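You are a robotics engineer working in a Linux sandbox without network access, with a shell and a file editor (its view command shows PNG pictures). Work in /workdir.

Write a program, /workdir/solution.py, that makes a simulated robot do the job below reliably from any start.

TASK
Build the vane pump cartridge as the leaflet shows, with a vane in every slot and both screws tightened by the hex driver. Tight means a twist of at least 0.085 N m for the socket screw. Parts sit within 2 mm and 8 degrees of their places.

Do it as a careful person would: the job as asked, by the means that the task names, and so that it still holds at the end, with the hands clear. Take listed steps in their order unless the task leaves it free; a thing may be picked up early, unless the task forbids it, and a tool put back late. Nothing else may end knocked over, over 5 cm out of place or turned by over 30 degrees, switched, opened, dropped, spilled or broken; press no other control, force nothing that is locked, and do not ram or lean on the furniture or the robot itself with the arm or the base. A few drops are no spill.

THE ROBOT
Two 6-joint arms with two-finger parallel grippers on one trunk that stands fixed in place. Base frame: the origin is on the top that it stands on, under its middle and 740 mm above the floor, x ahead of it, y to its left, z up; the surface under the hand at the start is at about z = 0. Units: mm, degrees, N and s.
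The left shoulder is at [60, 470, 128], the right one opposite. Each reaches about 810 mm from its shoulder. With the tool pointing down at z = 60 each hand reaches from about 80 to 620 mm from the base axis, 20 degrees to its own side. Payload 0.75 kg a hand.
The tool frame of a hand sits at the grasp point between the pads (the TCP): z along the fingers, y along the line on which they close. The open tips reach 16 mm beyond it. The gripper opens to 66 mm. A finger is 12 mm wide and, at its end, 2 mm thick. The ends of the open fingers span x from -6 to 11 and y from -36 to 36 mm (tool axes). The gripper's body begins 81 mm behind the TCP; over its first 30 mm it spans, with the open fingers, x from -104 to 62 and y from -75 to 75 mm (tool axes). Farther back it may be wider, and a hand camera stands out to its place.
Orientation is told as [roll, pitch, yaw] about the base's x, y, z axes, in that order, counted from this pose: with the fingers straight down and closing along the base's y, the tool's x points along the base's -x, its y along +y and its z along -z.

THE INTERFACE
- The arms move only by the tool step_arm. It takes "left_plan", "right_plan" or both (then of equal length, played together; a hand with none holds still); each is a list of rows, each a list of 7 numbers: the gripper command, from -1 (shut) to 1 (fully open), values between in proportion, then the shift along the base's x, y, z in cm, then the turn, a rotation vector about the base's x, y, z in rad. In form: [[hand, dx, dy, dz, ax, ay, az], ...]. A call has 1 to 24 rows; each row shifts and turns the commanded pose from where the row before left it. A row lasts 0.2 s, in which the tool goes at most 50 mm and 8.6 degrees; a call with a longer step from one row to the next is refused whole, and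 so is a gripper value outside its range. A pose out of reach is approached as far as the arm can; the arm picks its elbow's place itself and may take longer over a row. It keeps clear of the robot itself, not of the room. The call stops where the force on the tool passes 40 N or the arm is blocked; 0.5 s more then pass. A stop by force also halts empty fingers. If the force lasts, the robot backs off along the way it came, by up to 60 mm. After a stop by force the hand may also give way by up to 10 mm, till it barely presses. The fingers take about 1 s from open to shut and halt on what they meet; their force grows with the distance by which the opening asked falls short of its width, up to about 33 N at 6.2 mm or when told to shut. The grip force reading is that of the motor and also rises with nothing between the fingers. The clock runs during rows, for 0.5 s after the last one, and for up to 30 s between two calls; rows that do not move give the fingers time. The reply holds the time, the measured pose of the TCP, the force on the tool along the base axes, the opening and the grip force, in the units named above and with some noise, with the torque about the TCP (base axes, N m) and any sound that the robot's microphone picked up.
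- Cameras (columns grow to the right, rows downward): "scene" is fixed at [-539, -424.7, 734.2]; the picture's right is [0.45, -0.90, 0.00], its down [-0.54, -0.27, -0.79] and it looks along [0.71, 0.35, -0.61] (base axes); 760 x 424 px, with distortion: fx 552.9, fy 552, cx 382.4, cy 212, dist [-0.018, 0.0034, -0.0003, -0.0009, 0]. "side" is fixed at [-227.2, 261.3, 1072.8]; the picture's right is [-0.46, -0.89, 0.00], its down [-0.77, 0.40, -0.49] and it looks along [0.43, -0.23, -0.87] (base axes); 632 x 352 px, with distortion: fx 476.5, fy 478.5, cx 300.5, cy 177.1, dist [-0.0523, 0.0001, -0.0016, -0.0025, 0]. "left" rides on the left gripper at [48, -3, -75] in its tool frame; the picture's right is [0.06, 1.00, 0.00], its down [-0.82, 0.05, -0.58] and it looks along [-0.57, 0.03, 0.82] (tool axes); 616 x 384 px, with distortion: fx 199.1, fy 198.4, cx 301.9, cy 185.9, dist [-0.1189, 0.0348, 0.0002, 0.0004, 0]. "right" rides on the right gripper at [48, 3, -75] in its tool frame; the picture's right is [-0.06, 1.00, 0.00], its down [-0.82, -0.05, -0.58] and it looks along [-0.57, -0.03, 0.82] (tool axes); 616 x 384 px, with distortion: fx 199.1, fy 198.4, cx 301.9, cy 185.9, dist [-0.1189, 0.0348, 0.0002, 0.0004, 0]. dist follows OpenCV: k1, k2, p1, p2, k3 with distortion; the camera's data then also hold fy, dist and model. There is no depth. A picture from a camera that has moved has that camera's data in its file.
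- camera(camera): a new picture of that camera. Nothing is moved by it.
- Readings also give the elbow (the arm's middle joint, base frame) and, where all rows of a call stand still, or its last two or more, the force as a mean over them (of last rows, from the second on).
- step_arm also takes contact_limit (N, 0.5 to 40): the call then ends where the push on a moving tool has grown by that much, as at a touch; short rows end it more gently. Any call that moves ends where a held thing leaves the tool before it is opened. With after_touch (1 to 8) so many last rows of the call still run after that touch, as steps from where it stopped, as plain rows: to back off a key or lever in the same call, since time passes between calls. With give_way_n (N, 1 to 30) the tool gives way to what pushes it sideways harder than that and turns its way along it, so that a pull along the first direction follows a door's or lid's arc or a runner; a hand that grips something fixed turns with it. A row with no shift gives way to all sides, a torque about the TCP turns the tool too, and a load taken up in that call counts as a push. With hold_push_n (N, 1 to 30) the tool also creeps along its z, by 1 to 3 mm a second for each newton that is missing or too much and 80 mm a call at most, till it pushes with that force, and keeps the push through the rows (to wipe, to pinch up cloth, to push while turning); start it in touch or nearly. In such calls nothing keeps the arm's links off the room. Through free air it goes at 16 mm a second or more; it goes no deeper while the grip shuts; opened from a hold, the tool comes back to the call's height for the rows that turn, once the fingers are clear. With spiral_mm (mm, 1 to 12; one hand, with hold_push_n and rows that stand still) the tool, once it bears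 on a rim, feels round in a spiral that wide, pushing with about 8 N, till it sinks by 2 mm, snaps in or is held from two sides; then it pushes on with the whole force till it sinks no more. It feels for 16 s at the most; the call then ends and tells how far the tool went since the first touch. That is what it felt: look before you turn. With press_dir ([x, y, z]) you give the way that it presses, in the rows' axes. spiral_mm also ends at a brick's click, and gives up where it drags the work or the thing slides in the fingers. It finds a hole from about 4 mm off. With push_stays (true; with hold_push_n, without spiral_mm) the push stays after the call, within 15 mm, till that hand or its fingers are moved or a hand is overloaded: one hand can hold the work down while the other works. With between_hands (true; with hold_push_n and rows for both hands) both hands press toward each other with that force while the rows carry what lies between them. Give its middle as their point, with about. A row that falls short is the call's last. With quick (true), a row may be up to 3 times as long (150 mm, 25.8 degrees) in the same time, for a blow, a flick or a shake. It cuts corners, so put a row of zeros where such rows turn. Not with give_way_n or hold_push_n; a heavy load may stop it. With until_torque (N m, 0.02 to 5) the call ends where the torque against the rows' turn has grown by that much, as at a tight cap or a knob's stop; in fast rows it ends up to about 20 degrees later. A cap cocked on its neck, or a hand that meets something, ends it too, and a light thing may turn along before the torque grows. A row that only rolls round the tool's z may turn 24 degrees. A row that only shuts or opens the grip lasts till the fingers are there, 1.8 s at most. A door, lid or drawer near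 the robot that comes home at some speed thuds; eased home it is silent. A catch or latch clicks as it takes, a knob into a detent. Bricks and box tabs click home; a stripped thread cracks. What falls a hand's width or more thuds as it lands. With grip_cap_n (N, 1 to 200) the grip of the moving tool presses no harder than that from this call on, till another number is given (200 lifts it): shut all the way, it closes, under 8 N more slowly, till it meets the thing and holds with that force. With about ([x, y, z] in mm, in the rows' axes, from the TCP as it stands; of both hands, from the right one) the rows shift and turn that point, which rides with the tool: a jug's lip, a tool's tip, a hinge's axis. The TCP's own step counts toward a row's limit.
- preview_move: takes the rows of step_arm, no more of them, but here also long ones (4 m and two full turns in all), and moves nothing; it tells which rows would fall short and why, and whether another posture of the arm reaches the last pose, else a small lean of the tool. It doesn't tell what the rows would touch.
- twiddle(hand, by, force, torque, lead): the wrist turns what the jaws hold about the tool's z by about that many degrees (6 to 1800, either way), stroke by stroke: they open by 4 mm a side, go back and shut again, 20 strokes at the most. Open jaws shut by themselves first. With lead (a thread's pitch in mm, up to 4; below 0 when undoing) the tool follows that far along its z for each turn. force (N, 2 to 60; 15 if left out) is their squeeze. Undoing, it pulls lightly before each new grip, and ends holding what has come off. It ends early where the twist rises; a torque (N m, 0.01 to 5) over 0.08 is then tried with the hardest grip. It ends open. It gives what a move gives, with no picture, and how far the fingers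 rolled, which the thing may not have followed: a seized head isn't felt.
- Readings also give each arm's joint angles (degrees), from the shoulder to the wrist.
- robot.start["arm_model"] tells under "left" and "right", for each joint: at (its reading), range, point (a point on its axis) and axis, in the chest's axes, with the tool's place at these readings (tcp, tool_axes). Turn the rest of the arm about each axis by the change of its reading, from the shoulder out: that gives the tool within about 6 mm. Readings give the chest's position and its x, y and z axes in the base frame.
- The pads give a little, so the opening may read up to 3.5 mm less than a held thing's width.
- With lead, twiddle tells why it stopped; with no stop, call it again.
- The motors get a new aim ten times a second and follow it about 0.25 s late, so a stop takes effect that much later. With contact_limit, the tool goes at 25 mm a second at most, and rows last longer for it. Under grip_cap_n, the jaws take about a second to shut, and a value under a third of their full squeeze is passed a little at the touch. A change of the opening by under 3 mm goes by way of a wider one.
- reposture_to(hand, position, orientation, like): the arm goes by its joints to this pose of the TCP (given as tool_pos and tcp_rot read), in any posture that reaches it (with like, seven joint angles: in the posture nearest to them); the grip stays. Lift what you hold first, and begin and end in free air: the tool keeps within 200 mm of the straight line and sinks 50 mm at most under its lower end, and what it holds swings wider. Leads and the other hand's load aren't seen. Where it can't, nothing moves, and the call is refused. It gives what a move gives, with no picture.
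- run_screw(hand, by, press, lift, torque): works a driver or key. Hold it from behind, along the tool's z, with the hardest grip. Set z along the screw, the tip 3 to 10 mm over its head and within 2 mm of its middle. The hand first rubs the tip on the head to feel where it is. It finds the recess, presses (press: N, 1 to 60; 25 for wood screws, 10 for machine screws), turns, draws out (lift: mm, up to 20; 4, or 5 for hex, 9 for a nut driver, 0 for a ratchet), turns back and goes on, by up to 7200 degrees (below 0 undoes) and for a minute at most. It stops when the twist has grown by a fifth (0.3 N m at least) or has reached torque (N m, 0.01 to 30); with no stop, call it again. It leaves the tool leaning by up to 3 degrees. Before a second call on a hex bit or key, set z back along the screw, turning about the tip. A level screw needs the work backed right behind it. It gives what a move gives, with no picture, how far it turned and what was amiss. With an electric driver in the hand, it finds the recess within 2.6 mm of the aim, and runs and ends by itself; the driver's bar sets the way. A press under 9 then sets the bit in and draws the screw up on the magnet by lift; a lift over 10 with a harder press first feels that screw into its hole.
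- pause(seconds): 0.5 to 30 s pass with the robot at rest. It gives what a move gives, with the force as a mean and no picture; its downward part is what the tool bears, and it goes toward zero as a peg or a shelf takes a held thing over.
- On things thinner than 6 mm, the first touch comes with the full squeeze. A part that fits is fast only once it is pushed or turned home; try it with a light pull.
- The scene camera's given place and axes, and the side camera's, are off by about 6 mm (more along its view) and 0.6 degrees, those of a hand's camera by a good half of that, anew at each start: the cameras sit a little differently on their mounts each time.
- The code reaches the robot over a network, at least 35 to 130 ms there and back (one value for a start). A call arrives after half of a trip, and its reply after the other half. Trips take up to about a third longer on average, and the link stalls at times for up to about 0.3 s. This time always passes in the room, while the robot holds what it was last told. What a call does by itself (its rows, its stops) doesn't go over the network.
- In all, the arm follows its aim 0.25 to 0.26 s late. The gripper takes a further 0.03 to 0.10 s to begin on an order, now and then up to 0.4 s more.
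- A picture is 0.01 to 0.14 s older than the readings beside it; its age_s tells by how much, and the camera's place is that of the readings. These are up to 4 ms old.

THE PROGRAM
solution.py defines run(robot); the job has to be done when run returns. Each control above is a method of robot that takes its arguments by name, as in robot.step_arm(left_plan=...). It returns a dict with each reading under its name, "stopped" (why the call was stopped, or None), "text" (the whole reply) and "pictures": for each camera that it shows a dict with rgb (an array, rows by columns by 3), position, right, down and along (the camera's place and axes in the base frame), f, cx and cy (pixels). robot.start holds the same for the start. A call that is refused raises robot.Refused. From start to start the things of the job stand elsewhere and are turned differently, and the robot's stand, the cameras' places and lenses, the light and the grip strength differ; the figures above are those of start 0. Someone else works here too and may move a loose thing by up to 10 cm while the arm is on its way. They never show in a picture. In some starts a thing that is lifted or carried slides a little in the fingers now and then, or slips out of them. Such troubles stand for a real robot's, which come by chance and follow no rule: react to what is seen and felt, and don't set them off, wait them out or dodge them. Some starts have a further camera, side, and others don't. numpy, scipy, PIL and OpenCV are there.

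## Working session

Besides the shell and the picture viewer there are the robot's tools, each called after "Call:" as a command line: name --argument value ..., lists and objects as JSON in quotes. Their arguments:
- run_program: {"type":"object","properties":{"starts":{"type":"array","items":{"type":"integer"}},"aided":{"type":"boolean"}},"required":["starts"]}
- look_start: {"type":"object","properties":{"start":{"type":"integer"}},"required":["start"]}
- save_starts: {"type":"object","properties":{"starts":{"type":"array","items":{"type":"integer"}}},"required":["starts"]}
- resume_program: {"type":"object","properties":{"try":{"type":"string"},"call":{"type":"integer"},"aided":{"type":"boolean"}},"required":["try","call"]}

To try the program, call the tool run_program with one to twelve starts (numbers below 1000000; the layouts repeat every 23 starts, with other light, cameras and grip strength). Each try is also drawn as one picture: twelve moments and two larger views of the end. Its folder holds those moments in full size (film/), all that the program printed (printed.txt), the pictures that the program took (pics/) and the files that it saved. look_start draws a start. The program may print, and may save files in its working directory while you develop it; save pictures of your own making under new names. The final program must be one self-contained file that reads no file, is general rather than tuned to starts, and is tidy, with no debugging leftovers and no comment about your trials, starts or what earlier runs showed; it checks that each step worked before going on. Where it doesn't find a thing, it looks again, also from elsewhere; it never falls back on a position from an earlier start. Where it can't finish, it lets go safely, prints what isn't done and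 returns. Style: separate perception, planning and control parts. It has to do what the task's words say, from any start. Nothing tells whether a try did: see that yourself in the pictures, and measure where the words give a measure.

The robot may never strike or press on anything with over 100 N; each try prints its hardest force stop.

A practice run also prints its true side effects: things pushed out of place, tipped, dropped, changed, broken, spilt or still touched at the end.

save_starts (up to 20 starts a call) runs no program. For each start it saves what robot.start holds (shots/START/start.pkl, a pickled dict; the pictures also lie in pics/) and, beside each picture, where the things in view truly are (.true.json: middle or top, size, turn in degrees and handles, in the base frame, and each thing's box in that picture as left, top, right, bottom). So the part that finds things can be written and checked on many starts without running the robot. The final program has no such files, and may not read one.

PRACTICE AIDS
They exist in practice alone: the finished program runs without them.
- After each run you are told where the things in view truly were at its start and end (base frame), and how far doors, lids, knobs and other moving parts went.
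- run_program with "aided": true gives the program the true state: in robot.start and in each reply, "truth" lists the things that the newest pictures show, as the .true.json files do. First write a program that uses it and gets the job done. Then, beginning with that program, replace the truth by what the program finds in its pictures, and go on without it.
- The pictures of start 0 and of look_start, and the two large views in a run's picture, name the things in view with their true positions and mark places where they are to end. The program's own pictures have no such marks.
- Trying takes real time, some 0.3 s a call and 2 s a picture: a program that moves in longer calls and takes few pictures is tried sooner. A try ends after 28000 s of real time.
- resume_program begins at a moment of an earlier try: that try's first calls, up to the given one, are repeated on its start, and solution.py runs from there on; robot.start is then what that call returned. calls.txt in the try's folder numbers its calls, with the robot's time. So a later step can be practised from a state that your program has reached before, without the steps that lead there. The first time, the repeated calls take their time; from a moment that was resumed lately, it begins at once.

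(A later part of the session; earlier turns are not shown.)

View /workdir/v/a.png

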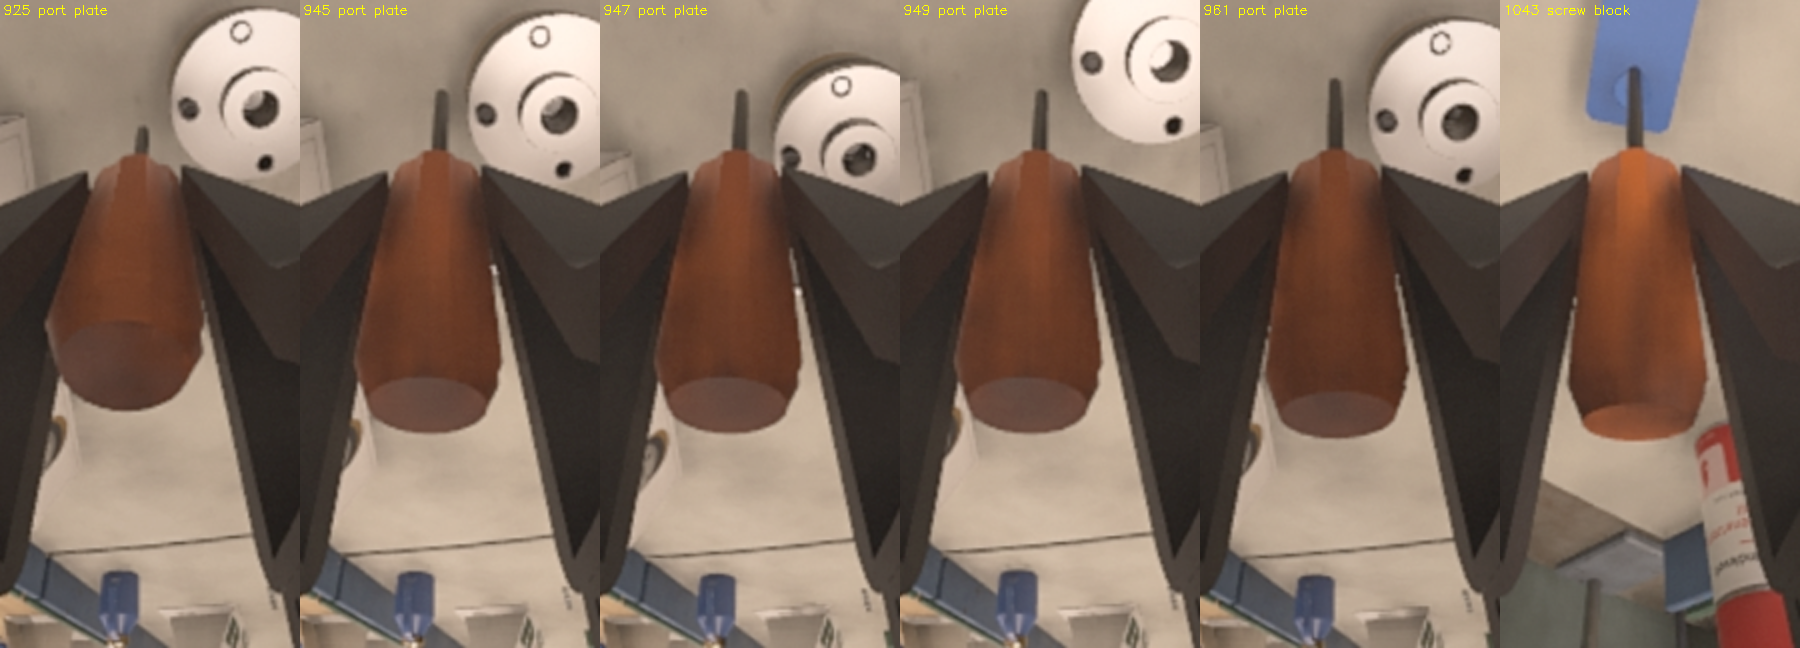

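```bash
cd /workdir && wc -l src/*.py && cat src/d_w_held.py
```

```text
   232 src/a_head.py
   152 src/b_shapes.py
   243 src/c_vision.py
    93 src/d_belief.py
   114 src/d_search.py
   126 src/d_w_held.py
   154 src/d_x_bench.py
   153 src/e_plan.py
   218 src/e_z_handling.py
   207 src/f_control.py
   611 src/g_job.py
    62 src/z_dev.py
  2365 total
# ============================================================================
# PERCEPTION: THE THING IN THE HAND
# Its pose is given in the tool frame, together with whether all of it could be measured.
# ============================================================================

DISC_SIZES = {"port plate": DISC_RADIUS, "cam ring": DISC_RADIUS, "rotor": ROTOR_RADIUS, "top plate": DISC_RADIUS}
ROD_CONTRAST = 22.0  # a rod's end shows plainly if its colour differs by this much from what lies behind it
DRIVER_CAP = Shape([arc(8.7, 0, span=(start, start + 360)) for start in (0, 6)])


def held_disc(picture, name, pose):
    """A disc is sought where it was, then wherever it can have slid or tipped to in the fingers."""
    tool, shape, pads = picture.stance.tool, SHAPES[name], frame((TIP_X, 0, TIP_Z - 5))
    covariance = np.diag([1.5, 1.5, 1.5, 1.5, 1.5, 2.5]) ** 2
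    fit = locate(picture, shape, tool @ pose, covariance, DISC_SIZES[name])
    if fit.share < FINE_SHARE:
        guesses = [tool @ pads @ frame((0, 0, slide), (0, tip, 0)) @ inv(pads) @ pose
                   for slide in (-4, 0, 4, 8) for tip in symmetric_range(28, 7)]
        fit = better(fit, [refine(picture, shape, guess, 2 * covariance, guess) for guess in guesses])
    say('  held', name, fit.hits, fit.shown, step_between(pose, inv(tool) @ fit.pose))  # dev
    return (inv(tool) @ fit.pose, True) if fit.share > GOOD_SHARE else (pose, False)


def strip(picture, pixels, across, along):
    """The colours at the pixels, each as a mean over these shifts to the right and down."""
    return np.mean([cv2.remap(picture.smooth, np.float32(pixels + shift)[None], None, cv2.INTER_CUBIC)[0]
                    for shift in itertools.product(across, along)], 0)


def rod_end(picture, line, half_width):
    """The pixel at which a thin rod ends, on a line of pixels that runs up along it, and how plainly."""
    colours = partial(strip, picture)

    def contrast(pixels, along):
        middle = colours(pixels, (-1, 0, 1), along)
        return np.minimum(*(norm(middle - colours(pixels, [sign * (half_width + 1.8)], along), axis=1)
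                            for sign in (-1, 1)))

    ending = np.max([contrast(line + (aside, 0), (1.5, 2.5, 3.5, 4.5))
                     - 3 * contrast(line + (aside, 0), (-1.5, -2.5, -3.5)) for aside in (-1.5, 0, 1.5)], 0)
    end = line[ending.argmax()]
    shifts = symmetric_range(0.8 * half_width, 0.1)[:, None] * (1, 0)
    flanks = [norm(colours(end + shifts, [side + 1.5], range(2, 10))
                   - colours(end + shifts, [side - 1.5], range(2, 10)), axis=1) for side in (-half_width, half_width)]
    line = line + shifts[np.prod(flanks, 0).argmax()]
    edge = norm(colours(line, (-1, 0, 1), [0.75]) - colours(line, (-1, 0, 1), [-0.75]), axis=1)
    return line[(edge * (abs(line[:, 1] - end[1]) < 2)).argmax()], ending.max()


def point_at(picture, pixel, z):
    """The point of the tool frame at this z that shows at the pixel."""
    point = np.array([0, 0, z], float)
    for _ in range(4):
        near = picture.project(carried(picture.stance.tool, point + np.array([(0, 0, 0), (1, 0, 0), (0, 1, 0)])))
        point[:2] += np.linalg.solve((near[1:] - near[0]).T, pixel - near[0])
    return point


def rod_tip(picture, radius, guess, reach):
    """The middle of a held rod's free end, sought at the z of a guess, and whether it shows plainly."""
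    tool, rim = picture.stance.tool, np.array([radius - 0.2, 0, 0])
    line = picture.project(carried(tool, symmetric_range(reach, 0.1)[:, None] * (1, 0, 0) + rim + guess))
    middle, flank = picture.project(carried(tool, np.array([(0, 0, 0), (0, radius, 0)]) + guess))
    pixel, contrast = rod_end(picture, line, norm(flank - middle))
    rod_tip.contrast = contrast  # dev
    return point_at(picture, pixel, guess[2]) - rim, contrast > ROD_CONTRAST


def rod_pose(pose, foot, toward):
    """A rod's pose moved to a new foot and leant toward a point, without spinning it."""
    lean = np.cross(pose[:3, 2], (toward - foot) / norm(toward - foot))
    return nudged(pose, np.r_[foot - pose[:3, 3], np.degrees(lean)])


def driver_cap(picture, pose):
    """The middle of the cap of the driver's handle in the tool frame, or None."""
    tool = picture.stance.tool
    cap = tool @ pose @ upright(z=DRIVER_LENGTH)
    shifts = itertools.product(symmetric_range(9, 0.7), symmetric_range(4, 0.7), symmetric_range(12, 1))
    shifts = np.array(list(shifts)) @ tool[:3, :3].T
    start = frame(shifts[picture.match(DRIVER_CAP, cap, shifts, slack=4).argmax()]) @ cap
    fit = refine(picture, DRIVER_CAP, start, np.diag([2, 2, 2, 2, 2, 0.1]) ** 2, start, (4, 3, 2, 1.5))
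    say('  cap', fit.hits, fit.shown)  # dev
    return (inv(tool) @ fit.pose)[:3, 3] if fit.share > GOOD_SHARE else None


def handle_end(picture, z):
    """Roughly the middle of the lower end of the driver's handle, where its orange stops, at this z."""
    middles = symmetric_range(9, 0.1)[:, None] * (1, 0, 0) + (0, 0, z)
    line = picture.project(carried(picture.stance.tool, middles + (HANDLE_RADIUS - 2, 0, 0)))
    drop = strip(picture, line, range(-3, 4), [1]) - strip(picture, line, range(-3, 4), [-1])
    return middles[(drop[:, 0] - drop[:, 1]).argmax()]


def held_driver(picture, pose):
    """The handle's cap tells how far the driver has slid, and the bit's end how it leans."""
    cap = driver_cap(picture, pose)
    top = carried(pose, (0, 0, DRIVER_LENGTH)) if cap is None else cap
    guess = top + (handle_end(picture, top[2] + HANDLE_LENGTH) - top) * DRIVER_LENGTH / HANDLE_LENGTH
    tip, plain = rod_tip(picture, BIT_RADIUS, guess, 8 if cap is None else 3)
    say('  held driver', tip, guess, round(rod_tip.contrast))  # dev
    return rod_pose(pose, tip, top), plain


def held_screw(picture, pose):
    """A screw that has been pushed swings about its head."""
    head = carried(pose, (0, 0, (SHANK_LENGTH + SCREW_LENGTH) / 2))
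    tip, plain = rod_tip(picture, SHANK_RADIUS, (head[0], *pose[1:3, 3]), 13)
    say('  held screw', pose[:3, 3], tip, round(rod_tip.contrast))  # dev
    return rod_pose(pose, tip, head), plain


RODS = {"hex driver": held_driver, "screw": held_screw}


def hide_held(picture, name, pose):
    pose, before = picture.stance.tool @ pose, picture.free.copy()
    for piece in BODIES[name]:
        picture.hide_solid(carried(pose, piece))
    if name == "cam ring":
        for z in (0, RING_HEIGHT):
            bore = picture.project(carried(pose, arc(BORE_RADIUS - 1.5, z, oval=BORE_OVAL)[:, :3]))
            before &= cv2.fillPoly(np.zeros_like(before), [np.int32(bore + 0.5)], 1)
        picture.free |= before
```

```bash
cd /workdir && cat src/g_job.py | head -420
```

```text
# ============================================================================
# THE JOB
# ============================================================================

LEAFLET = [("pin", 2), ("rotor", 1), ("cam ring", 1), ("vane", 10), ("top plate", 1), ("screw", 2)]
COVERS = ("cam ring", "top plate")  # these hide the cartridge from the hand that fits them
ATTEMPTS = 8
HOVER = 4.5
DITHER = [polar(0.5 * np.sqrt(max(0, k - 1)), 137.5 * k) for k in range(7)]  # shifts for one try after another
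MOST_GRIPS, MOST_STROKES, MOST_MISSES = 6, 30, 7  # for a screw, for a grip, and in a row
DRIVER_PUSH = 5.0  # N
LOOSE_FLOOR = PORT_HEIGHT + SCREW_LENGTH - 1.5  # the height of the bit's tip, pressed into a loose screw
TIGHT_FLOOR = LOOSE_FLOOR - 5.0
THREAD_TURN = 360 * (LOOSE_FLOOR - TIGHT_FLOOR)  # the thread's pitch is 1 mm
TIGHT_LAG = 1.1  # the wrist trails by this much more than in free air under about 0.18 N m


class Job:
    def __init__(self, robot):
        self.link = Link(robot)
        self.arms = {side: Arm(self.link, side) for side in SHOULDERS}
        self.bench = Bench()
        self.place_of_work = None
        self.missing = []  # things to look for before going on
        self.balked = Counter()  # failed tries at the step in hand, by grip
        self.rolled = [0.0, 0.0]  # how far the driver has turned on each screw
        self.floors = [LOOSE_FLOOR, LOOSE_FLOOR]  # how low the bit last sat in each screw
        self.free_lag = 0.0  # by how much the driver's wrist trails in free air

    # ---- seeing ------------------------------------------------------------

    @staticmethod
    def picture(arm, measure_rod=False):
        """A new picture with the hand masked; it also tells how the hand holds its load."""
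        picture = Picture(arm.shoot(), arm.tool @ arm.mount, arm.stance(arm.tool))
        held = arm.held
        picture.hide_fingers(arm.tool, arm.opening + (3 if held and held.name == "hex driver" else 0))
        if held:
            if held.name in DISC_SIZES:
                held.pose, held.measured = held_disc(picture, held.name, held.pose)
            elif measure_rod:
                held.pose, held.measured = RODS[held.name](picture, held.pose)
            picture.held = dict(vars(held))  # dev
            hide_held(picture, held.name, held.pose)
        return picture

    def look(self, arm, name, measure_rod=False):
        """Gives a new picture and the thing's pose in it, or None where it does not show."""
        picture = self.picture(arm, measure_rod)
        before = self.bench.pose(name)
        fit = self.bench.track(picture, name)
        if fit is None:
            return None
        if apart(before, self.bench.pose(name), 25, 12):
            raise Setback(f"the {name} has been moved")
        if name == "port plate" and self.bench.built["rotor"] and not self.bench.built["top plate"]:
            self.bench.track_rotor(picture, fit.pose, 0.4 if arm.held else 1.0)
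        return picture, fit.pose

    def sights(self, arm, name, views, measure_rod=False):
        """Goes through views, given in a thing's frame and easy ones first; yields those that show it."""
        self.bench.places[name].loosen(0.7, 0.7)
        planner, pose, loaded = Planner(self.bench, name), self.bench.pose(name), bool(arm.stance(arm.tool).load)
        tightness = [planner.tightness(arm.side, pose @ view, arm.body, loaded) for view in views]
        seen = None
        for number in np.argsort(tightness, kind="stable")[:3]:
            if seen and tightness[number] > 0.02:
                break
            for _ in range(3):
                goal = self.goal(arm, name, views[number])
                wary = self.bench.is_strange(arm.stance(goal), name)
                goal = in_reach(arm.side, raised(goal, 12 * wary))
                if norm((goal - arm.tool)[:3, 3]) > 160 or abs(goal - arm.tool)[2, 3] > 70:
                    self.travel(arm, raised(goal, 14))
                arm.settle(goal, 2.5, 3)
                seen = self.look(arm, name, measure_rod)
                if not seen or not (wary or apart(goal, self.goal(arm, name, views[number]), 6, 3)):
                    break
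            if seen:
                yield seen

    def sight(self, arm, name, views, wanted=1, measure_rod=False):
        """Looks at a thing till it has shown in enough of the views, and a held rod too if that is asked."""
        count = 0
        for count, _ in enumerate(self.sights(arm, name, views, measure_rod), 1):
            if count >= wanted and (not measure_rod or arm.held.measured):
                break
        if not count:
            raise Lost(name)

    def view_from(self, arm, pose):
        self.travel(arm, pose)
        if not arm.held and arm.opening < FULL_OPENING - 2:
            arm.grip(FULL_OPENING)
        return self.picture(arm)

    def calibrate(self):
        """Finds where each camera sits on its hand."""
        for arm in self.arms.values():
            arm.follow([in_reach(arm.side, raised(arm.aim, max(0, 225 - arm.aim[2, 3]))), survey_poses(arm.side)[0]])
        for arm in self.arms.values():
            for pose in survey_poses(arm.side):
                self.travel(arm, pose)
                shots = []
                for opening in (FULL_OPENING, 20):
                    arm.grip(opening)
                    shots.append((arm.shoot(), arm.opening))
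                mount = fit_mount(arm.side, shots)
                if mount is not None:
                    arm.mount = mount
                    break
            else:
                raise Trouble(f"the {arm.side} camera does not show its fingers")

    def survey(self, names=THINGS):
        """Looks over the whole bench for things, and again from elsewhere for those not found."""
        for second_round in (False, True):
            pictures = [self.view_from(arm, pose) for arm in self.arms.values()
                        for pose in survey_poses(arm.side, second_round)]
            names = [name for name in names if not self.bench.find(pictures, name)]
            if not names:
                return
        raise Trouble(f"the {names[0]} is nowhere to be seen")

    def search(self, name):
        """Looks for a thing from above its last place, then all over the bench."""
        pose = self.bench.pose(name)
        arm = self.holder() or self.arms[nearest_side(pose)]
        planner, views = Planner(self.bench), search_poses(arm.side, pose, self.bench.has_fallen(name))
        for view in sorted(views, key=lambda view: planner.tightness(arm.side, view, hand_points(FULL_OPENING)))[:2]:
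            if self.bench.find([self.view_from(arm, view)], name):
                return
        if self.bench.has_fallen(name):
            self.bench.places[name] = Place(flattened(pose))
        self.survey([name])

    # ---- moving ------------------------------------------------------------

    def holder(self):
        return next((arm for arm in self.arms.values() if arm.held), None)

    def park(self, arm):
        if abs(arm.tool[1, 3]) < 320 or arm.tool[2, 3] < 190:
            self.move(arm, rest_pose(arm.side))

    def move(self, arm, goal):
        sag = 7 if arm.stance(goal).load else 0
        arm.follow([raised(pose, sag) for pose in Planner(self.bench).way(arm.side, arm.tool, goal, arm.body)])

    def travel(self, arm, goal):
        """Moves an arm, once the other one is out of its way."""
        for other in self.arms.values():
            if other is not arm:
                self.park(other)
        self.move(arm, goal)

    def goal(self, arm, name, local):
        """What the arm must read to stand at a pose that is given in a thing's frame."""
        tool = self.bench.places[name].pose @ local
        for _ in range(2):
            tool = self.bench.expect(arm.stance(tool), name)[0] @ local
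        return tool

    def costs(self, arm, name, options, opening, taken=None):
        """How awkward each tool pose, given in a thing's frame, is for the arm."""
        planner, body, pose = Planner(self.bench, name, taken), hand_points(opening), self.bench.pose(name)
        return np.array([planner.cost(arm.side, pose @ local, body)
                         + 0.01 * abs(swing(arm.side, arm.tool, pose @ local))
                         + view_cost(local) * (name in ("port plate", "screw block")) for local in options])

    # ---- taking and putting --------------------------------------------------

    def choose_grip(self, kind, source, socket, later_seats, sliding):
        """The handiest arm and grip for taking a part, and for fitting it in one of its seats."""
        handling = HANDLING[kind]
        fitting, options = handling.grips + handling.spare_grips, []
        grips = fitting + (SLIDING_GRIPS.get(kind, []) if sliding else [])
        for arm in self.arms.values():
            costs = self.costs(arm, source, [socket @ grip for grip in grips], handling.opening)
            costs += 25 * (arm.side != nearest_side(self.bench.pose(source)))
            costs[len(handling.grips):] += 12
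            costs[len(fitting):] += 30
            for number, (cost, grip) in enumerate(zip(costs, grips)):
                if later_seats and cost < NO_WAY:
                    ends = [raised(seat, handling.mouth - handling.plunge) @ grip for seat in later_seats]
                    cost += self.costs(arm, "port plate", ends, handling.opening, kind).min()
                options.append((cost + 15 * self.balked[kind, arm.side, number], arm.side, number))
        cost, side, number = min(options)
        say(' TAKE', kind, side, number, round(cost))  # dev
        if cost >= NO_WAY:
            raise Trouble(f"the {kind} is out of reach")
        self.balked[kind, side, number] += 1
        return self.arms[side], grips[number]

    def grasp(self, kind, source, socket, later_seats=(), sliding=False):
        """Shuts the fingers of a hand on a part that stands at a pose in a thing; gives that arm."""
        handling = HANDLING[kind]
        arm, grip = self.choose_grip(kind, source, socket, later_seats, sliding)
        clear = handling.height - carried(grip, (TIP_X, 0, TIP_Z))[2]
        entry, view, hover = (backed(socket @ grip, clear + height) for height in (24, 10, 4))
        arm.asked_opening = max(handling.opening, 50)
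        self.travel(arm, self.goal(arm, source, entry))
        self.sight(arm, source, [view, shifted(raised(view, 20), 25, 0)])
        arm.asked_opening = handling.opening
        lined_up = arm.settle(self.goal(arm, source, hover), 1.0)
        goal = self.goal(arm, source, socket @ grip)
        if lined_up or not apart(arm.tool, self.goal(arm, source, hover), 3, 3):
            arm.settle(goal, 0.6, 12)
        if norm(step_between(arm.tool, goal)[:3]) < 3.5:
            arm.grip(0)
        say('  gripped', arm.opening, arm.reading('grip_force'), step_between(goal, arm.tool))  # dev
        self.bench.places[source].loosen(1.5, 1.5)
        if arm.asked_opening or not handling.widths[0] < arm.opening < handling.widths[1]:
            arm.grip(handling.opening)
            arm.rise(clear + 20, up=-goal[:3, 2])
            raise Setback(f"the fingers missed the {kind}")
        slip = step_between(inv(grip), inv(arm.tool) @ goal @ inv(grip)) * (1, 0, 1, 0, 1, 0)
        arm.held = Held(kind, nudged(inv(grip), slip + SQUEEZE_SHIFT), arm.opening, socket)
        self.balked.clear()
        return arm

    def take(self, kind, later_seats=()):
        """Picks up a part, unless a hand holds it already; gives the arm that holds it."""
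        if self.holder():
            return self.holder()
        if kind in DISC_SIZES:
            self.ease(kind, kind, [np.eye(4)], bearable=30)
            arm = self.grasp(kind, kind, np.eye(4), later_seats)
            arm.held.origin = self.bench.homes[kind] if self.bench.has_fallen(kind) else self.bench.pose(kind)
            del self.bench.places[kind]
            arm.rise(20, 6)
            return arm
        arm = self.grasp(kind, STOCKED_IN[kind], self.bench.stock[kind][0])
        try:
            arm.rise(HANDLING[kind].drawn + 20, 6)
        except Dropped as dropped:
            raise Setback(f"the {kind} did not come out of its block") from dropped
        self.bench.stock[kind].pop(0)
        return arm

    @staticmethod
    def let_go(arm, kind):
        handling = HANDLING[kind]
        arm.grip(min(handling.opening, arm.opening + 10))
        arm.rise(handling.height - carried(handling.grips[0], (0, 0, TIP_Z))[2] + 32)
        arm.grip(FULL_OPENING)

    def insert(self, arm, target, find_seats):
        """Leads the held part into the handiest of its seats and lets go; gives that seat."""
        kind, handling = arm.held.name, HANDLING[arm.held.name]
        if target != "port plate":
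            handling = replace(handling, mouth=handling.drawn, plunge=handling.drawn - 1, caught=0.7 * handling.drawn)
        mouth = handling.mouth
        ends = [raised(offered(kind, seat), mouth - handling.plunge) @ inv(arm.held.pose) for seat in find_seats()]
        costs = self.costs(arm, target, ends, handling.opening)
        say(' INSERT', kind, round(costs.min()))  # dev
        if costs.min() >= NO_WAY:
            raise Trouble(f"the place for the {kind} is out of reach")

        def seat():
            return find_seats()[costs.argmin()]

        def above(height, back=0.0, aside=0.0):
            return shifted(raised(offered(kind, seat()), mouth + height) @ inv(arm.held.pose), back, aside)

        lookout = max(20, SOCKET_FLOOR + PIN_LENGTH + 6 - seat()[2, 3] - mouth)  # clear of the pins and the hub
        self.travel(arm, self.goal(arm, target, above(lookout + 6)))
        sabotage(self, arm, kind)  # dev
        for misses, shift in enumerate(DITHER):
            if kind in COVERS:
                self.sight(arm, target, [above(24, *way) for way in side_views(arm.held.pose)], wanted=2)
                arm.settle(self.goal(arm, target, above(18)), 2.5, 3)
            else:
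                if kind == "hex driver":
                    self.sight(arm, target, [above(lookout, back) for back in (20, 50)], measure_rod=True)
                elif kind == "screw" and misses:
                    self.sight(arm, target, shank_views(seat(), above(lookout)), measure_rod=True)
                elif not misses:
                    self.sight(arm, target, [above(lookout), above(lookout, 40)])
                self.sight(arm, target, [above(10), above(lookout, 40)])
            goal = upright(*shift) @ self.goal(arm, target, above(HOVER))
            goal = upright(*(BIAS[kind].pop(0) if BIAS.get(kind) else (0, 0))) @ goal  # dev
            self.bench.places[target].loosen(1.5, 2)
            if self.lead_in(arm, goal, handling):
                self.let_go(arm, kind)
                return seat()
            if kind in DISC_SIZES and arm.held.is_awry:
                break
        if kind in DISC_SIZES:
            self.put_back()
        raise Setback(f"the {kind} does not go in")

    def lead_in(self, arm, goal, handling):
        """Hovers at the goal and sinks; tells whether the held part went in, and backs off if not."""
        part = goal @ arm.held.pose
        lined_up = arm.settle(goal, 0.45, 14) or not apart(part, arm.tool @ arm.held.pose, 1.5, 2)
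        to_mouth, hover = arm.tool[2, 3] - goal[2, 3] + HOVER, arm.aim
        sunk = arm.lower(to_mouth + handling.plunge, handling.overdrive, part[:3, 2]) if lined_up else 0
        if sunk > to_mouth + handling.caught and self.hangs_level(arm):
            return True
        say('  MISSED', arm.held.name, lined_up)  # dev
        note(self.picture(arm), [], 'missed')  # dev
        arm.rise(hover[2, 3] + 20 - arm.aim[2, 3])
        return False

    def hangs_level(self, arm):
        """Tells that a disc has not tipped in the fingers, as it does when it lands on a pin."""
        if arm.held.name not in COVERS:
            return True
        before, showed = arm.held.pose, arm.held.measured
        self.picture(arm)
        change = step_between(before, arm.held.pose)
        return (arm.held.measured or not showed) and norm(change[3:5]) < 4 and change[2] > -3

    def set_down(self, arm, spot):
        """Stands the held disc on the bench."""
        kind, grip = arm.held.name, inv(arm.held.pose)
        self.travel(arm, raised(spot, 30) @ grip)
        self.bench.places[kind] = Place(spot, np.square([6.0, 4.0]))
        arm.settle(self.goal(arm, kind, raised(grip, 20)), 2.5, 3)
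        arm.lower(45, HANDLING[kind].overdrive)
        self.let_go(arm, kind)
        self.sight(arm, kind, [raised(grip, 45)])

    def put_back(self):
        """Returns what a hand holds to where it was taken from."""
        arm = self.holder()
        if arm and arm.held.name in DISC_SIZES:
            self.set_down(arm, arm.held.origin)
        elif arm:
            kind, socket = arm.held.name, arm.held.origin
            turns = (0, 180) if kind == "vane" else ALL_ROUND
            self.insert(arm, STOCKED_IN[kind], lambda: [socket @ upright(yaw=turn) for turn in turns])
            self.bench.stock[kind].insert(0, socket)

    def place_plate(self):
        """Stands the port plate where both arms can work on it."""
        self.put_back()
        spot = work_spot(self.bench)
        say(' spot', self.bench.pose('port plate')[:2, 3], spot[:2, 3])  # dev
        if apart(spot, self.bench.pose("port plate"), 1, 1):
            arm = self.take("port plate")
            planner, grip = Planner(self.bench), inv(arm.held.pose)
            self.set_down(arm, min((spot, turned(spot, 180)),
                                   key=lambda pose: planner.cost(arm.side, pose @ grip, arm.body)
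                                   + 0.1 * abs(swing(arm.side, arm.tool, pose @ grip))))
        self.place_of_work = self.bench.pose("port plate")

    def slide(self, name, kind, sockets, spot):
        """Slides a thing to a spot by one of the parts that stand in it."""
        pose, planner = self.bench.pose(name), Planner(self.bench, name)
        say(' SLIDE', name, step_between(pose, spot))  # dev
        socket = min(sockets, key=lambda socket: 0.05 * abs(socket[0, 3]) + sum(
            taking_cost(planner, nearest_side(pose), kind, end @ socket) for end in (pose, spot)))
        arm = self.grasp(kind, name, socket, sliding=True)
        local, arm.held = socket @ inv(arm.held.pose), None
        start = self.goal(arm, name, local)
        self.bench.places[name] = Place(spot, np.square([8.0, 10.0]))
        end = nudged(arm.aim, step_between(start, self.goal(arm, name, local)))
        arm.play(glide(arm.side, raised(arm.aim, -2), raised(end, -2), 4))
        self.let_go(arm, kind)
        self.sight(arm, name, [raised(local, 40)])

    def ease(self, name, kind, sockets, bearable):
        """Slides a thing on the bench to an easier spot if its next part is too awkward to take."""
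        pose, urge = self.bench.pose(name), 15 * max(0, sum(self.balked.values()) - 1)
        cost = taking_cost(Planner(self.bench, name), nearest_side(pose), kind, pose @ sockets[0])
        if cost + urge > bearable and offset(pose, flattened(pose)) < 5:
            spot = flattened(easy_spot(self.bench, name, kind, sockets, urge))
            if apart(spot, pose, 1, 1):
                self.slide(name, kind, sockets, spot)

    def ready_cartridge(self):
        """Draws the cartridge back to the place of work if it has been moved from there."""
        built, pose = self.bench.built, self.bench.pose("port plate")
        turn = wrapped(yaw_of(self.place_of_work) - yaw_of(pose), 180) if built["top plate"] else 0
        spot = upright(*self.place_of_work[:3, 3], yaw_of(pose) + turn)
        if apart(spot, pose, 30, 25):
            self.put_back()
            if built["top plate"]:
                self.slide("port plate", "top plate", built["top plate"], spot)
            elif built["rotor"]:
                leading = min(built["pin"], key=lambda seat: norm((pose @ seat - spot)[:2, 3]))
                self.slide("port plate", "pin", [raised(leading, 6)], spot)
            else:
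                self.slide("port plate", "port plate", [np.eye(4)], spot)

    def ready_tray(self):
        """Brings the vane block where a hand has room over it, and home again with its last vane."""
        home, pose, stock = self.bench.homes["vane block"], self.bench.pose("vane block"), self.bench.stock["vane"]
        planner, side = Planner(self.bench, "vane block"), nearest_side(pose)
        stock.sort(key=lambda socket: -taking_cost(planner, side, "vane", home @ socket))
        if len(stock) == 1 and apart(home, pose, 30, 20):
            self.slide("vane block", "vane", stock, home)
        else:
            self.ease("vane block", "vane", stock, bearable=14)

    # ---- building ------------------------------------------------------------

    def fit_part(self, kind, number):
        bench = self.bench
        if len(bench.built[kind]) <= number:
            options = seats(bench, kind, number)
            if bench.has_fallen(kind) and offset(bench.pose(kind), bench.pose("port plate") @ options[0]) < 5:
                del bench.places[kind]
                bench.built[kind].append(options[0])
            else:
                self.ready_cartridge()
                if kind == "vane" and not self.holder():
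                    self.ready_tray()
                arm = self.take(kind, options)
                bench.built[kind].append(self.insert(arm, "port plate", partial(seats, bench, kind, number)))
        self.inspect(kind)

    def inspect(self, kind):
        """Checks by eye that the parts of a kind sit in their seats; one that does not is pressed home."""
        bench, plate = self.bench, None
        arm = min(self.arms.values(), key=lambda arm: norm((arm.tool - bench.pose("port plate"))[:3, 3]))
        doubtful = range(len(bench.built[kind]))
        for pressed in (False, True):
```

```bash
cd /workdir && sed -n 420,611p src/g_job.py; cat src/z_dev.py
```

```text
        for pressed in (False, True):
            for picture, plate in self.sights(arm, "port plate", inspection_views(bench, arm.tool)):
                doubtful = [number for number in doubtful
                            if not shows_at(picture, kind, plate @ seats(bench, kind, number)[0])]
                if kind in DOUBT and not pressed: doubtful = [len(bench.built[kind]) - 1]  # dev
                if not doubtful:
                    return
                say('  DOUBT', kind, doubtful)  # dev
            if not pressed:
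                self.press_home(arm, kind, seats(bench, kind, doubtful[-1])[0])
        raise Lost("port plate") if plate is None else Trouble(f"a {kind} is not in its seat")

    def press_home(self, arm, kind, seat):
        """Presses a part down with the shut fingertips."""
        arm.grip(0)
        for point in press_points(kind):
            options = [seat @ point @ grip for grip in grip_poses(0, range(0, 360, 90))]
            local = options[self.costs(arm, "port plate", options, 0).argmin()]
            self.travel(arm, self.goal(arm, "port plate", raised(local, 44)))
            arm.settle(self.goal(arm, "port plate", raised(local, 30)), 1.0)
            arm.lower(32, 5)
            arm.rise(46)
        arm.grip(FULL_OPENING)

    # ---- tightening ----------------------------------------------------------

    def stroke_start(self, arm, number):
        """The tool's yaw on the cartridge that leaves the wrist a long way to roll, and a good view."""
        planner, body, yaws = Planner(self.bench, "port plate"), hand_points(arm.opening), range(0, 360, 15)

        def has_room(yaw, height, aside):
            tool = self.goal(arm, "port plate", bit_pose(arm.held.pose, number, yaw, height, aside))
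            return joint_room(arm.side, tool) > 10 and planner.room(tool, body) > 18

        free = {yaw: has_room(yaw, TIGHT_FLOOR, 0) for yaw in yaws}

        def length(yaw):
            return 15 * (sum(1 for _ in itertools.takewhile(free.get, (yaw - np.arange(0, 316, 15)) % 360)) - 1)

        yaw = max((yaw for yaw in yaws if abs(wrapped(yaw - bearing(SCREW_HOLES[number]))) < 100),
                  key=lambda yaw: length(yaw) + 180 * has_room(yaw, TIGHT_FLOOR + 22, ROD_ASIDE))
        return yaw, length(yaw)

    def stroke(self, arm, number, length, lowest):
        """Presses the bit into the screw and turns it; tells whether the screw stood against that.

        It ends early if the tool sinks under lowest, as it does when the bit slips off the head.
        """
        arm.push(DRIVER_PUSH)
        zs = [arm.tool[:3, 3]] * 2; lags = [(0, 0)]  # dev
        done, lag = 0, 0.0
        while done < length and lag < TIGHT_LAG and arm.tool[2, 3] > lowest:
            near_seat = self.rolled[number] > THREAD_TURN - 120
            angle = min(length - done, 6 if lag > TIGHT_LAG / 2 else 14 if near_seat else 74)
            lag = arm.roll(angle, hold_push_n=DRIVER_PUSH) - self.free_lag
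            lags.append((lag, arm.reading('ft_torque')[2])); zs.append(arm.tool[:3, 3])  # dev
            done += angle
            self.rolled[number] += angle
        say('  STROKE', self.rolled[number], arm.held.pose[:3, 3].round(1), 'dz', (np.array(zs)[1:, 2] - zs[0][2]).round(1)[[0, len(zs) // 2 - 1, -1]], 'lag', np.array(lags)[-4:].T.round(2).tolist(), screws())  # dev
        arm.roll(-2 - 5 * np.clip(lag, 0, 3))
        return lag >= TIGHT_LAG

    def drive(self, arm, number):
        """Turns a screw down, stroke by stroke; tells whether it lies low and has twice stood against the wrist."""
        yaw, length = self.stroke_start(arm, number)

        def bit_at(height, aside=0.0):
            return bit_pose(arm.held.pose, number, yaw, height, aside)

        floor, trim, stands, misses = self.floors[number], np.zeros(2), 0, 0
        self.travel(arm, self.goal(arm, "port plate", bit_at(floor + 30)))
        arm.renew_command()
        self.free_lag = np.mean([arm.roll(14) for _ in range(4)])
        arm.roll(-56)
        say(' TIGHTEN', number, yaw, length, 'free %.2f' % self.free_lag)  # dev
        for _ in range(MOST_STROKES):
            arm.visit += 1
            beside = bit_at(floor + 22, ROD_ASIDE)
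            self.sight(arm, "port plate", [shifted(beside, back, 0) for back in (0, -22, 22)], measure_rod=True)
            if arm.held.is_awry or misses == MOST_MISSES:
                break
            if misses or self.rolled[number] + length > THREAD_TURN:
                self.sight(arm, "port plate", [bit_at(floor + 12)])
            shift = DITHER[misses]
            goal = upright(*trim + shift) @ self.goal(arm, "port plate", bit_at(floor + 8))
            arm.settle(goal, 0.5, 14)
            start_roll = joint_angles(arm.side, arm.sent)[5]
            stood = self.stroke(arm, number, length, goal[2, 3] - 8 - 4.5)
            reached = floor + 8 + arm.tool[2, 3] - goal[2, 3]
            say('   reached %.1f' % reached, step_between(goal, arm.tool)[:2], 'misses', misses, 'floor %.1f' % floor)  # dev
            arm.draw_back(max(20, floor + 20 - reached))
            arm.roll(start_roll - joint_angles(arm.side, arm.sent)[5])
            self.bench.places["port plate"].loosen(*((2, 3) if stood else (0.5, 0.5)))
            if stood or floor - 2.2 < reached < floor + 1.8:
                stands = stands + 1 if stood and reached < LOOSE_FLOOR - 2 else 0
                trim, misses = trim + shift / 2, 0
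            else:
                misses += 1
            floor = np.clip(floor + np.clip(reached - floor, -1.5, 0.7), TIGHT_FLOOR, LOOSE_FLOOR)
            if not misses:
                self.floors[number] = floor
            if stands == 2:
                break
        return stands == 2

    def tighten(self, number):
        """Drives a screw home, taking the driver anew whenever it sits badly in the fingers."""
        for _ in range(MOST_GRIPS):
            self.ready_cartridge()
            if self.drive(self.take("hex driver"), number):
                return
            say('  SETBACK regrip')  # dev
            self.put_back()
        raise Trouble("a screw does not get tight")

    def return_driver(self):
        self.put_back()
        pose = self.bench.pose("screw block")
        arm = self.arms[nearest_side(pose)]
        for view in search_poses(arm.side, pose, False)[:3]:
            picture = self.view_from(arm, view)
            fit = self.bench.track(picture, "screw block")
            if fit and shows_at(picture, "hex driver", fit.pose @ DRIVER_SOCKET):
                return
        raise Trouble("the driver does not show in its holder")

    # ---- the whole -----------------------------------------------------------

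    def steps(self):
        return ([("find the cameras' places", self.calibrate), ("find the parts", self.survey),
                 ("stand the port plate in reach", self.place_plate)]
                + [(f"fit {kind} {number + 1} of {count}", partial(self.fit_part, kind, number))
                   for kind, count in LEAFLET for number in range(count)]
                + [(f"tighten screw {number + 1}", partial(self.tighten, number)) for number in range(2)]
                + [("put the driver back", self.return_driver), ("bring the hands clear", self.withdraw)])

    def persist(self, step):
        """Does a step, starting it afresh after each setback."""
        reason = None
        for _ in range(ATTEMPTS):
            try:
                while self.missing:
                    self.search(self.missing[0])
                    self.missing.pop(0)
                return step()
            except Dropped as dropped:
                say('  DROPPED', dropped)  # dev
                kind, pose = dropped.args
                reason = f"the {kind} slipped out of the fingers"
                if kind not in DISC_SIZES:
                    raise Trouble(reason) from dropped
                self.bench.places[kind] = Place(flattened(pose), fallen=True)
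                self.missing.append(kind)
            except Lost as lost:
                say('  LOST', lost)  # dev
                reason = f"the {lost} does not show where it was found"
                self.missing.append(str(lost))
            except Setback as setback:
                say('  SETBACK', setback)  # dev
                reason = str(setback)
        raise Trouble(reason)

    def withdraw(self):
        for arm in self.arms.values():
            self.park(arm)

    def lay_down(self):
        """Lowers what a hand still holds till it is borne, and lets go of it there."""
        arm = self.holder()
        if arm:
            arm.lower(arm.tool[2, 3], HANDLING[arm.held.name].overdrive)
            self.let_go(arm, arm.held.name)

    def give_up(self):
        for step in (self.put_back, self.lay_down, self.withdraw):
            with suppress(Trouble, Setback):
                step()


def run(robot):
    job = Job(robot)
    steps = job.steps()
    for number, (_, step) in enumerate(steps):
        try:
            job.persist(step)
        except (Trouble, np.linalg.LinAlgError) as trouble:
            print(f"Stopped: {trouble}. Not done: {'; '.join(words for words, _ in steps[number:])}.")
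            job.give_up()
            return
    print("The cartridge is built, both screws are tight and the driver is back in its holder.")


import pickle, base64, traceback, zlib, time, io
np.set_printoptions(suppress=True, precision=2, linewidth=250)
BIAS = {}; DOUBT = []; DROP = {}; LOG = []; NOTES = []; SAID = []
def say(*a):
    SAID.append('%4d ' % REC.n + ' '.join(map(str, a)))
class Rec:
    def __init__(s, r): s.r = r; s.start = r.start; s.Refused = r.Refused; s.n = 0; s.truth = []
    def __getattr__(s, name):
        def f(**k):
            r = getattr(s.r, name)(**k); s.n += 1
            q = {a: v for a, v in r.items() if a != 'text'}; s.truth = r.get('truth', [])
            q['pictures'] = {c: {a: v for a, v in d.items() if a != 'rgb'} for c, d in r.get('pictures', {}).items()}
            LOG.append((s.n, name, k, q))
            bad = {a: v for a, v in r.items() if v and not a.startswith(('left_', 'right_', 'chest', 'left joints', 'right joints', 'stopped ', 'stops so')) and a not in ('t', 'text', 'truth', 'pictures', 'taken')}
            if bad: say('   !!', bad)
            return r
        return f
def sabotage(job, arm, kind):
    if DROP.get(kind):
        arm.follow([upright(*DROP[kind].pop(0)) @ arm.aim]); p = arm.tool @ arm.held.pose; arm.grip(min(66, arm.opening + 12)); raise Dropped(kind, p)
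def screws(): return [(int(t['centre'][2]), int(t['yaw'])) for t in REC.truth if t['name'] in ('port plate', 'socket screw')]
def note(picture, items, tag=''):
    NOTES.append(dict(n=picture.n, tag=tag, stance=vars(picture.stance), camera=picture.camera, free=zlib.compress(np.packbits(picture.free).tobytes()), opening=picture.opening,
        held=getattr(picture, 'held', None), items=[(vars(s), p) for s, p in items]))
_pi = Picture.hide_fingers
def _hf(s, tool, opening): s.n = REC.n; s.opening = opening; _pi(s, tool, opening)
Picture.hide_fingers = _hf
class PK(pickle.Pickler):
    def persistent_id(s, o):
        if isinstance(o, Rec): return 'robot'
        if isinstance(o, type) and globals().get(o.__name__) is o: return o.__name__
class UNP(pickle.Unpickler):
    def persistent_load(s, i): return REC if i == 'robot' else globals()[i]
def dumps(o):
    b = io.BytesIO(); PK(b).dump(o); return b.getvalue()
def slim(job):
    for k in ('pictures', 'truth', 'text'): job.link.readings.pop(k, None)
def run(robot):
    global REC
    REC = Rec(robot); first = 0; t0 = time.time(); c0 = time.process_time()
    if STATE: job, first, REC.n = UNP(io.BytesIO(zlib.decompress(base64.b64decode(STATE)))).load()
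    else: job = Job(REC)
    if STATE: job.__dict__ = {**vars(Job(REC)), **vars(job)}; job.bench.__dict__ = {**vars(Bench()), **vars(job.bench)}
    if STATE:
        for o in job.bench.belief.sightings + list(job.bench.places.values()) + [q.place for q in job.bench.belief.sightings]: o.doubt = o.doubt[[0, -1]]
        if job.place_of_work is None and first > 2: job.place_of_work = job.bench.pose('port plate')
    try:
        i = words = 0; BEFORE(job)
        for i, (words, f) in enumerate(job.steps()):
            if i < first: continue
            if i >= LAST: break
            say('== step', i, words, 't', job.link.readings['t'])
            job.persist(f)
            slim(job); open('state%02d.bin' % (i + 1), 'wb').write(zlib.compress(dumps((job, i + 1, REC.n))))
        say('== end t', job.link.readings['t']); print('done', REC.n, job.link.readings['t'])
        EXTRA(job)
    except Exception as e: say(traceback.format_exc()); print('FAILED', i, words, REC.n, repr(e))
    print('real %d cpu %d' % (time.time() - t0, time.process_time() - c0))
    open('said.txt', 'w').write('\n'.join(SAID) + '\n')
    pickle.dump((LOG, NOTES), open('log.pkl', 'wb'))
def EXTRA(job): pass
def BEFORE(job): pass
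```

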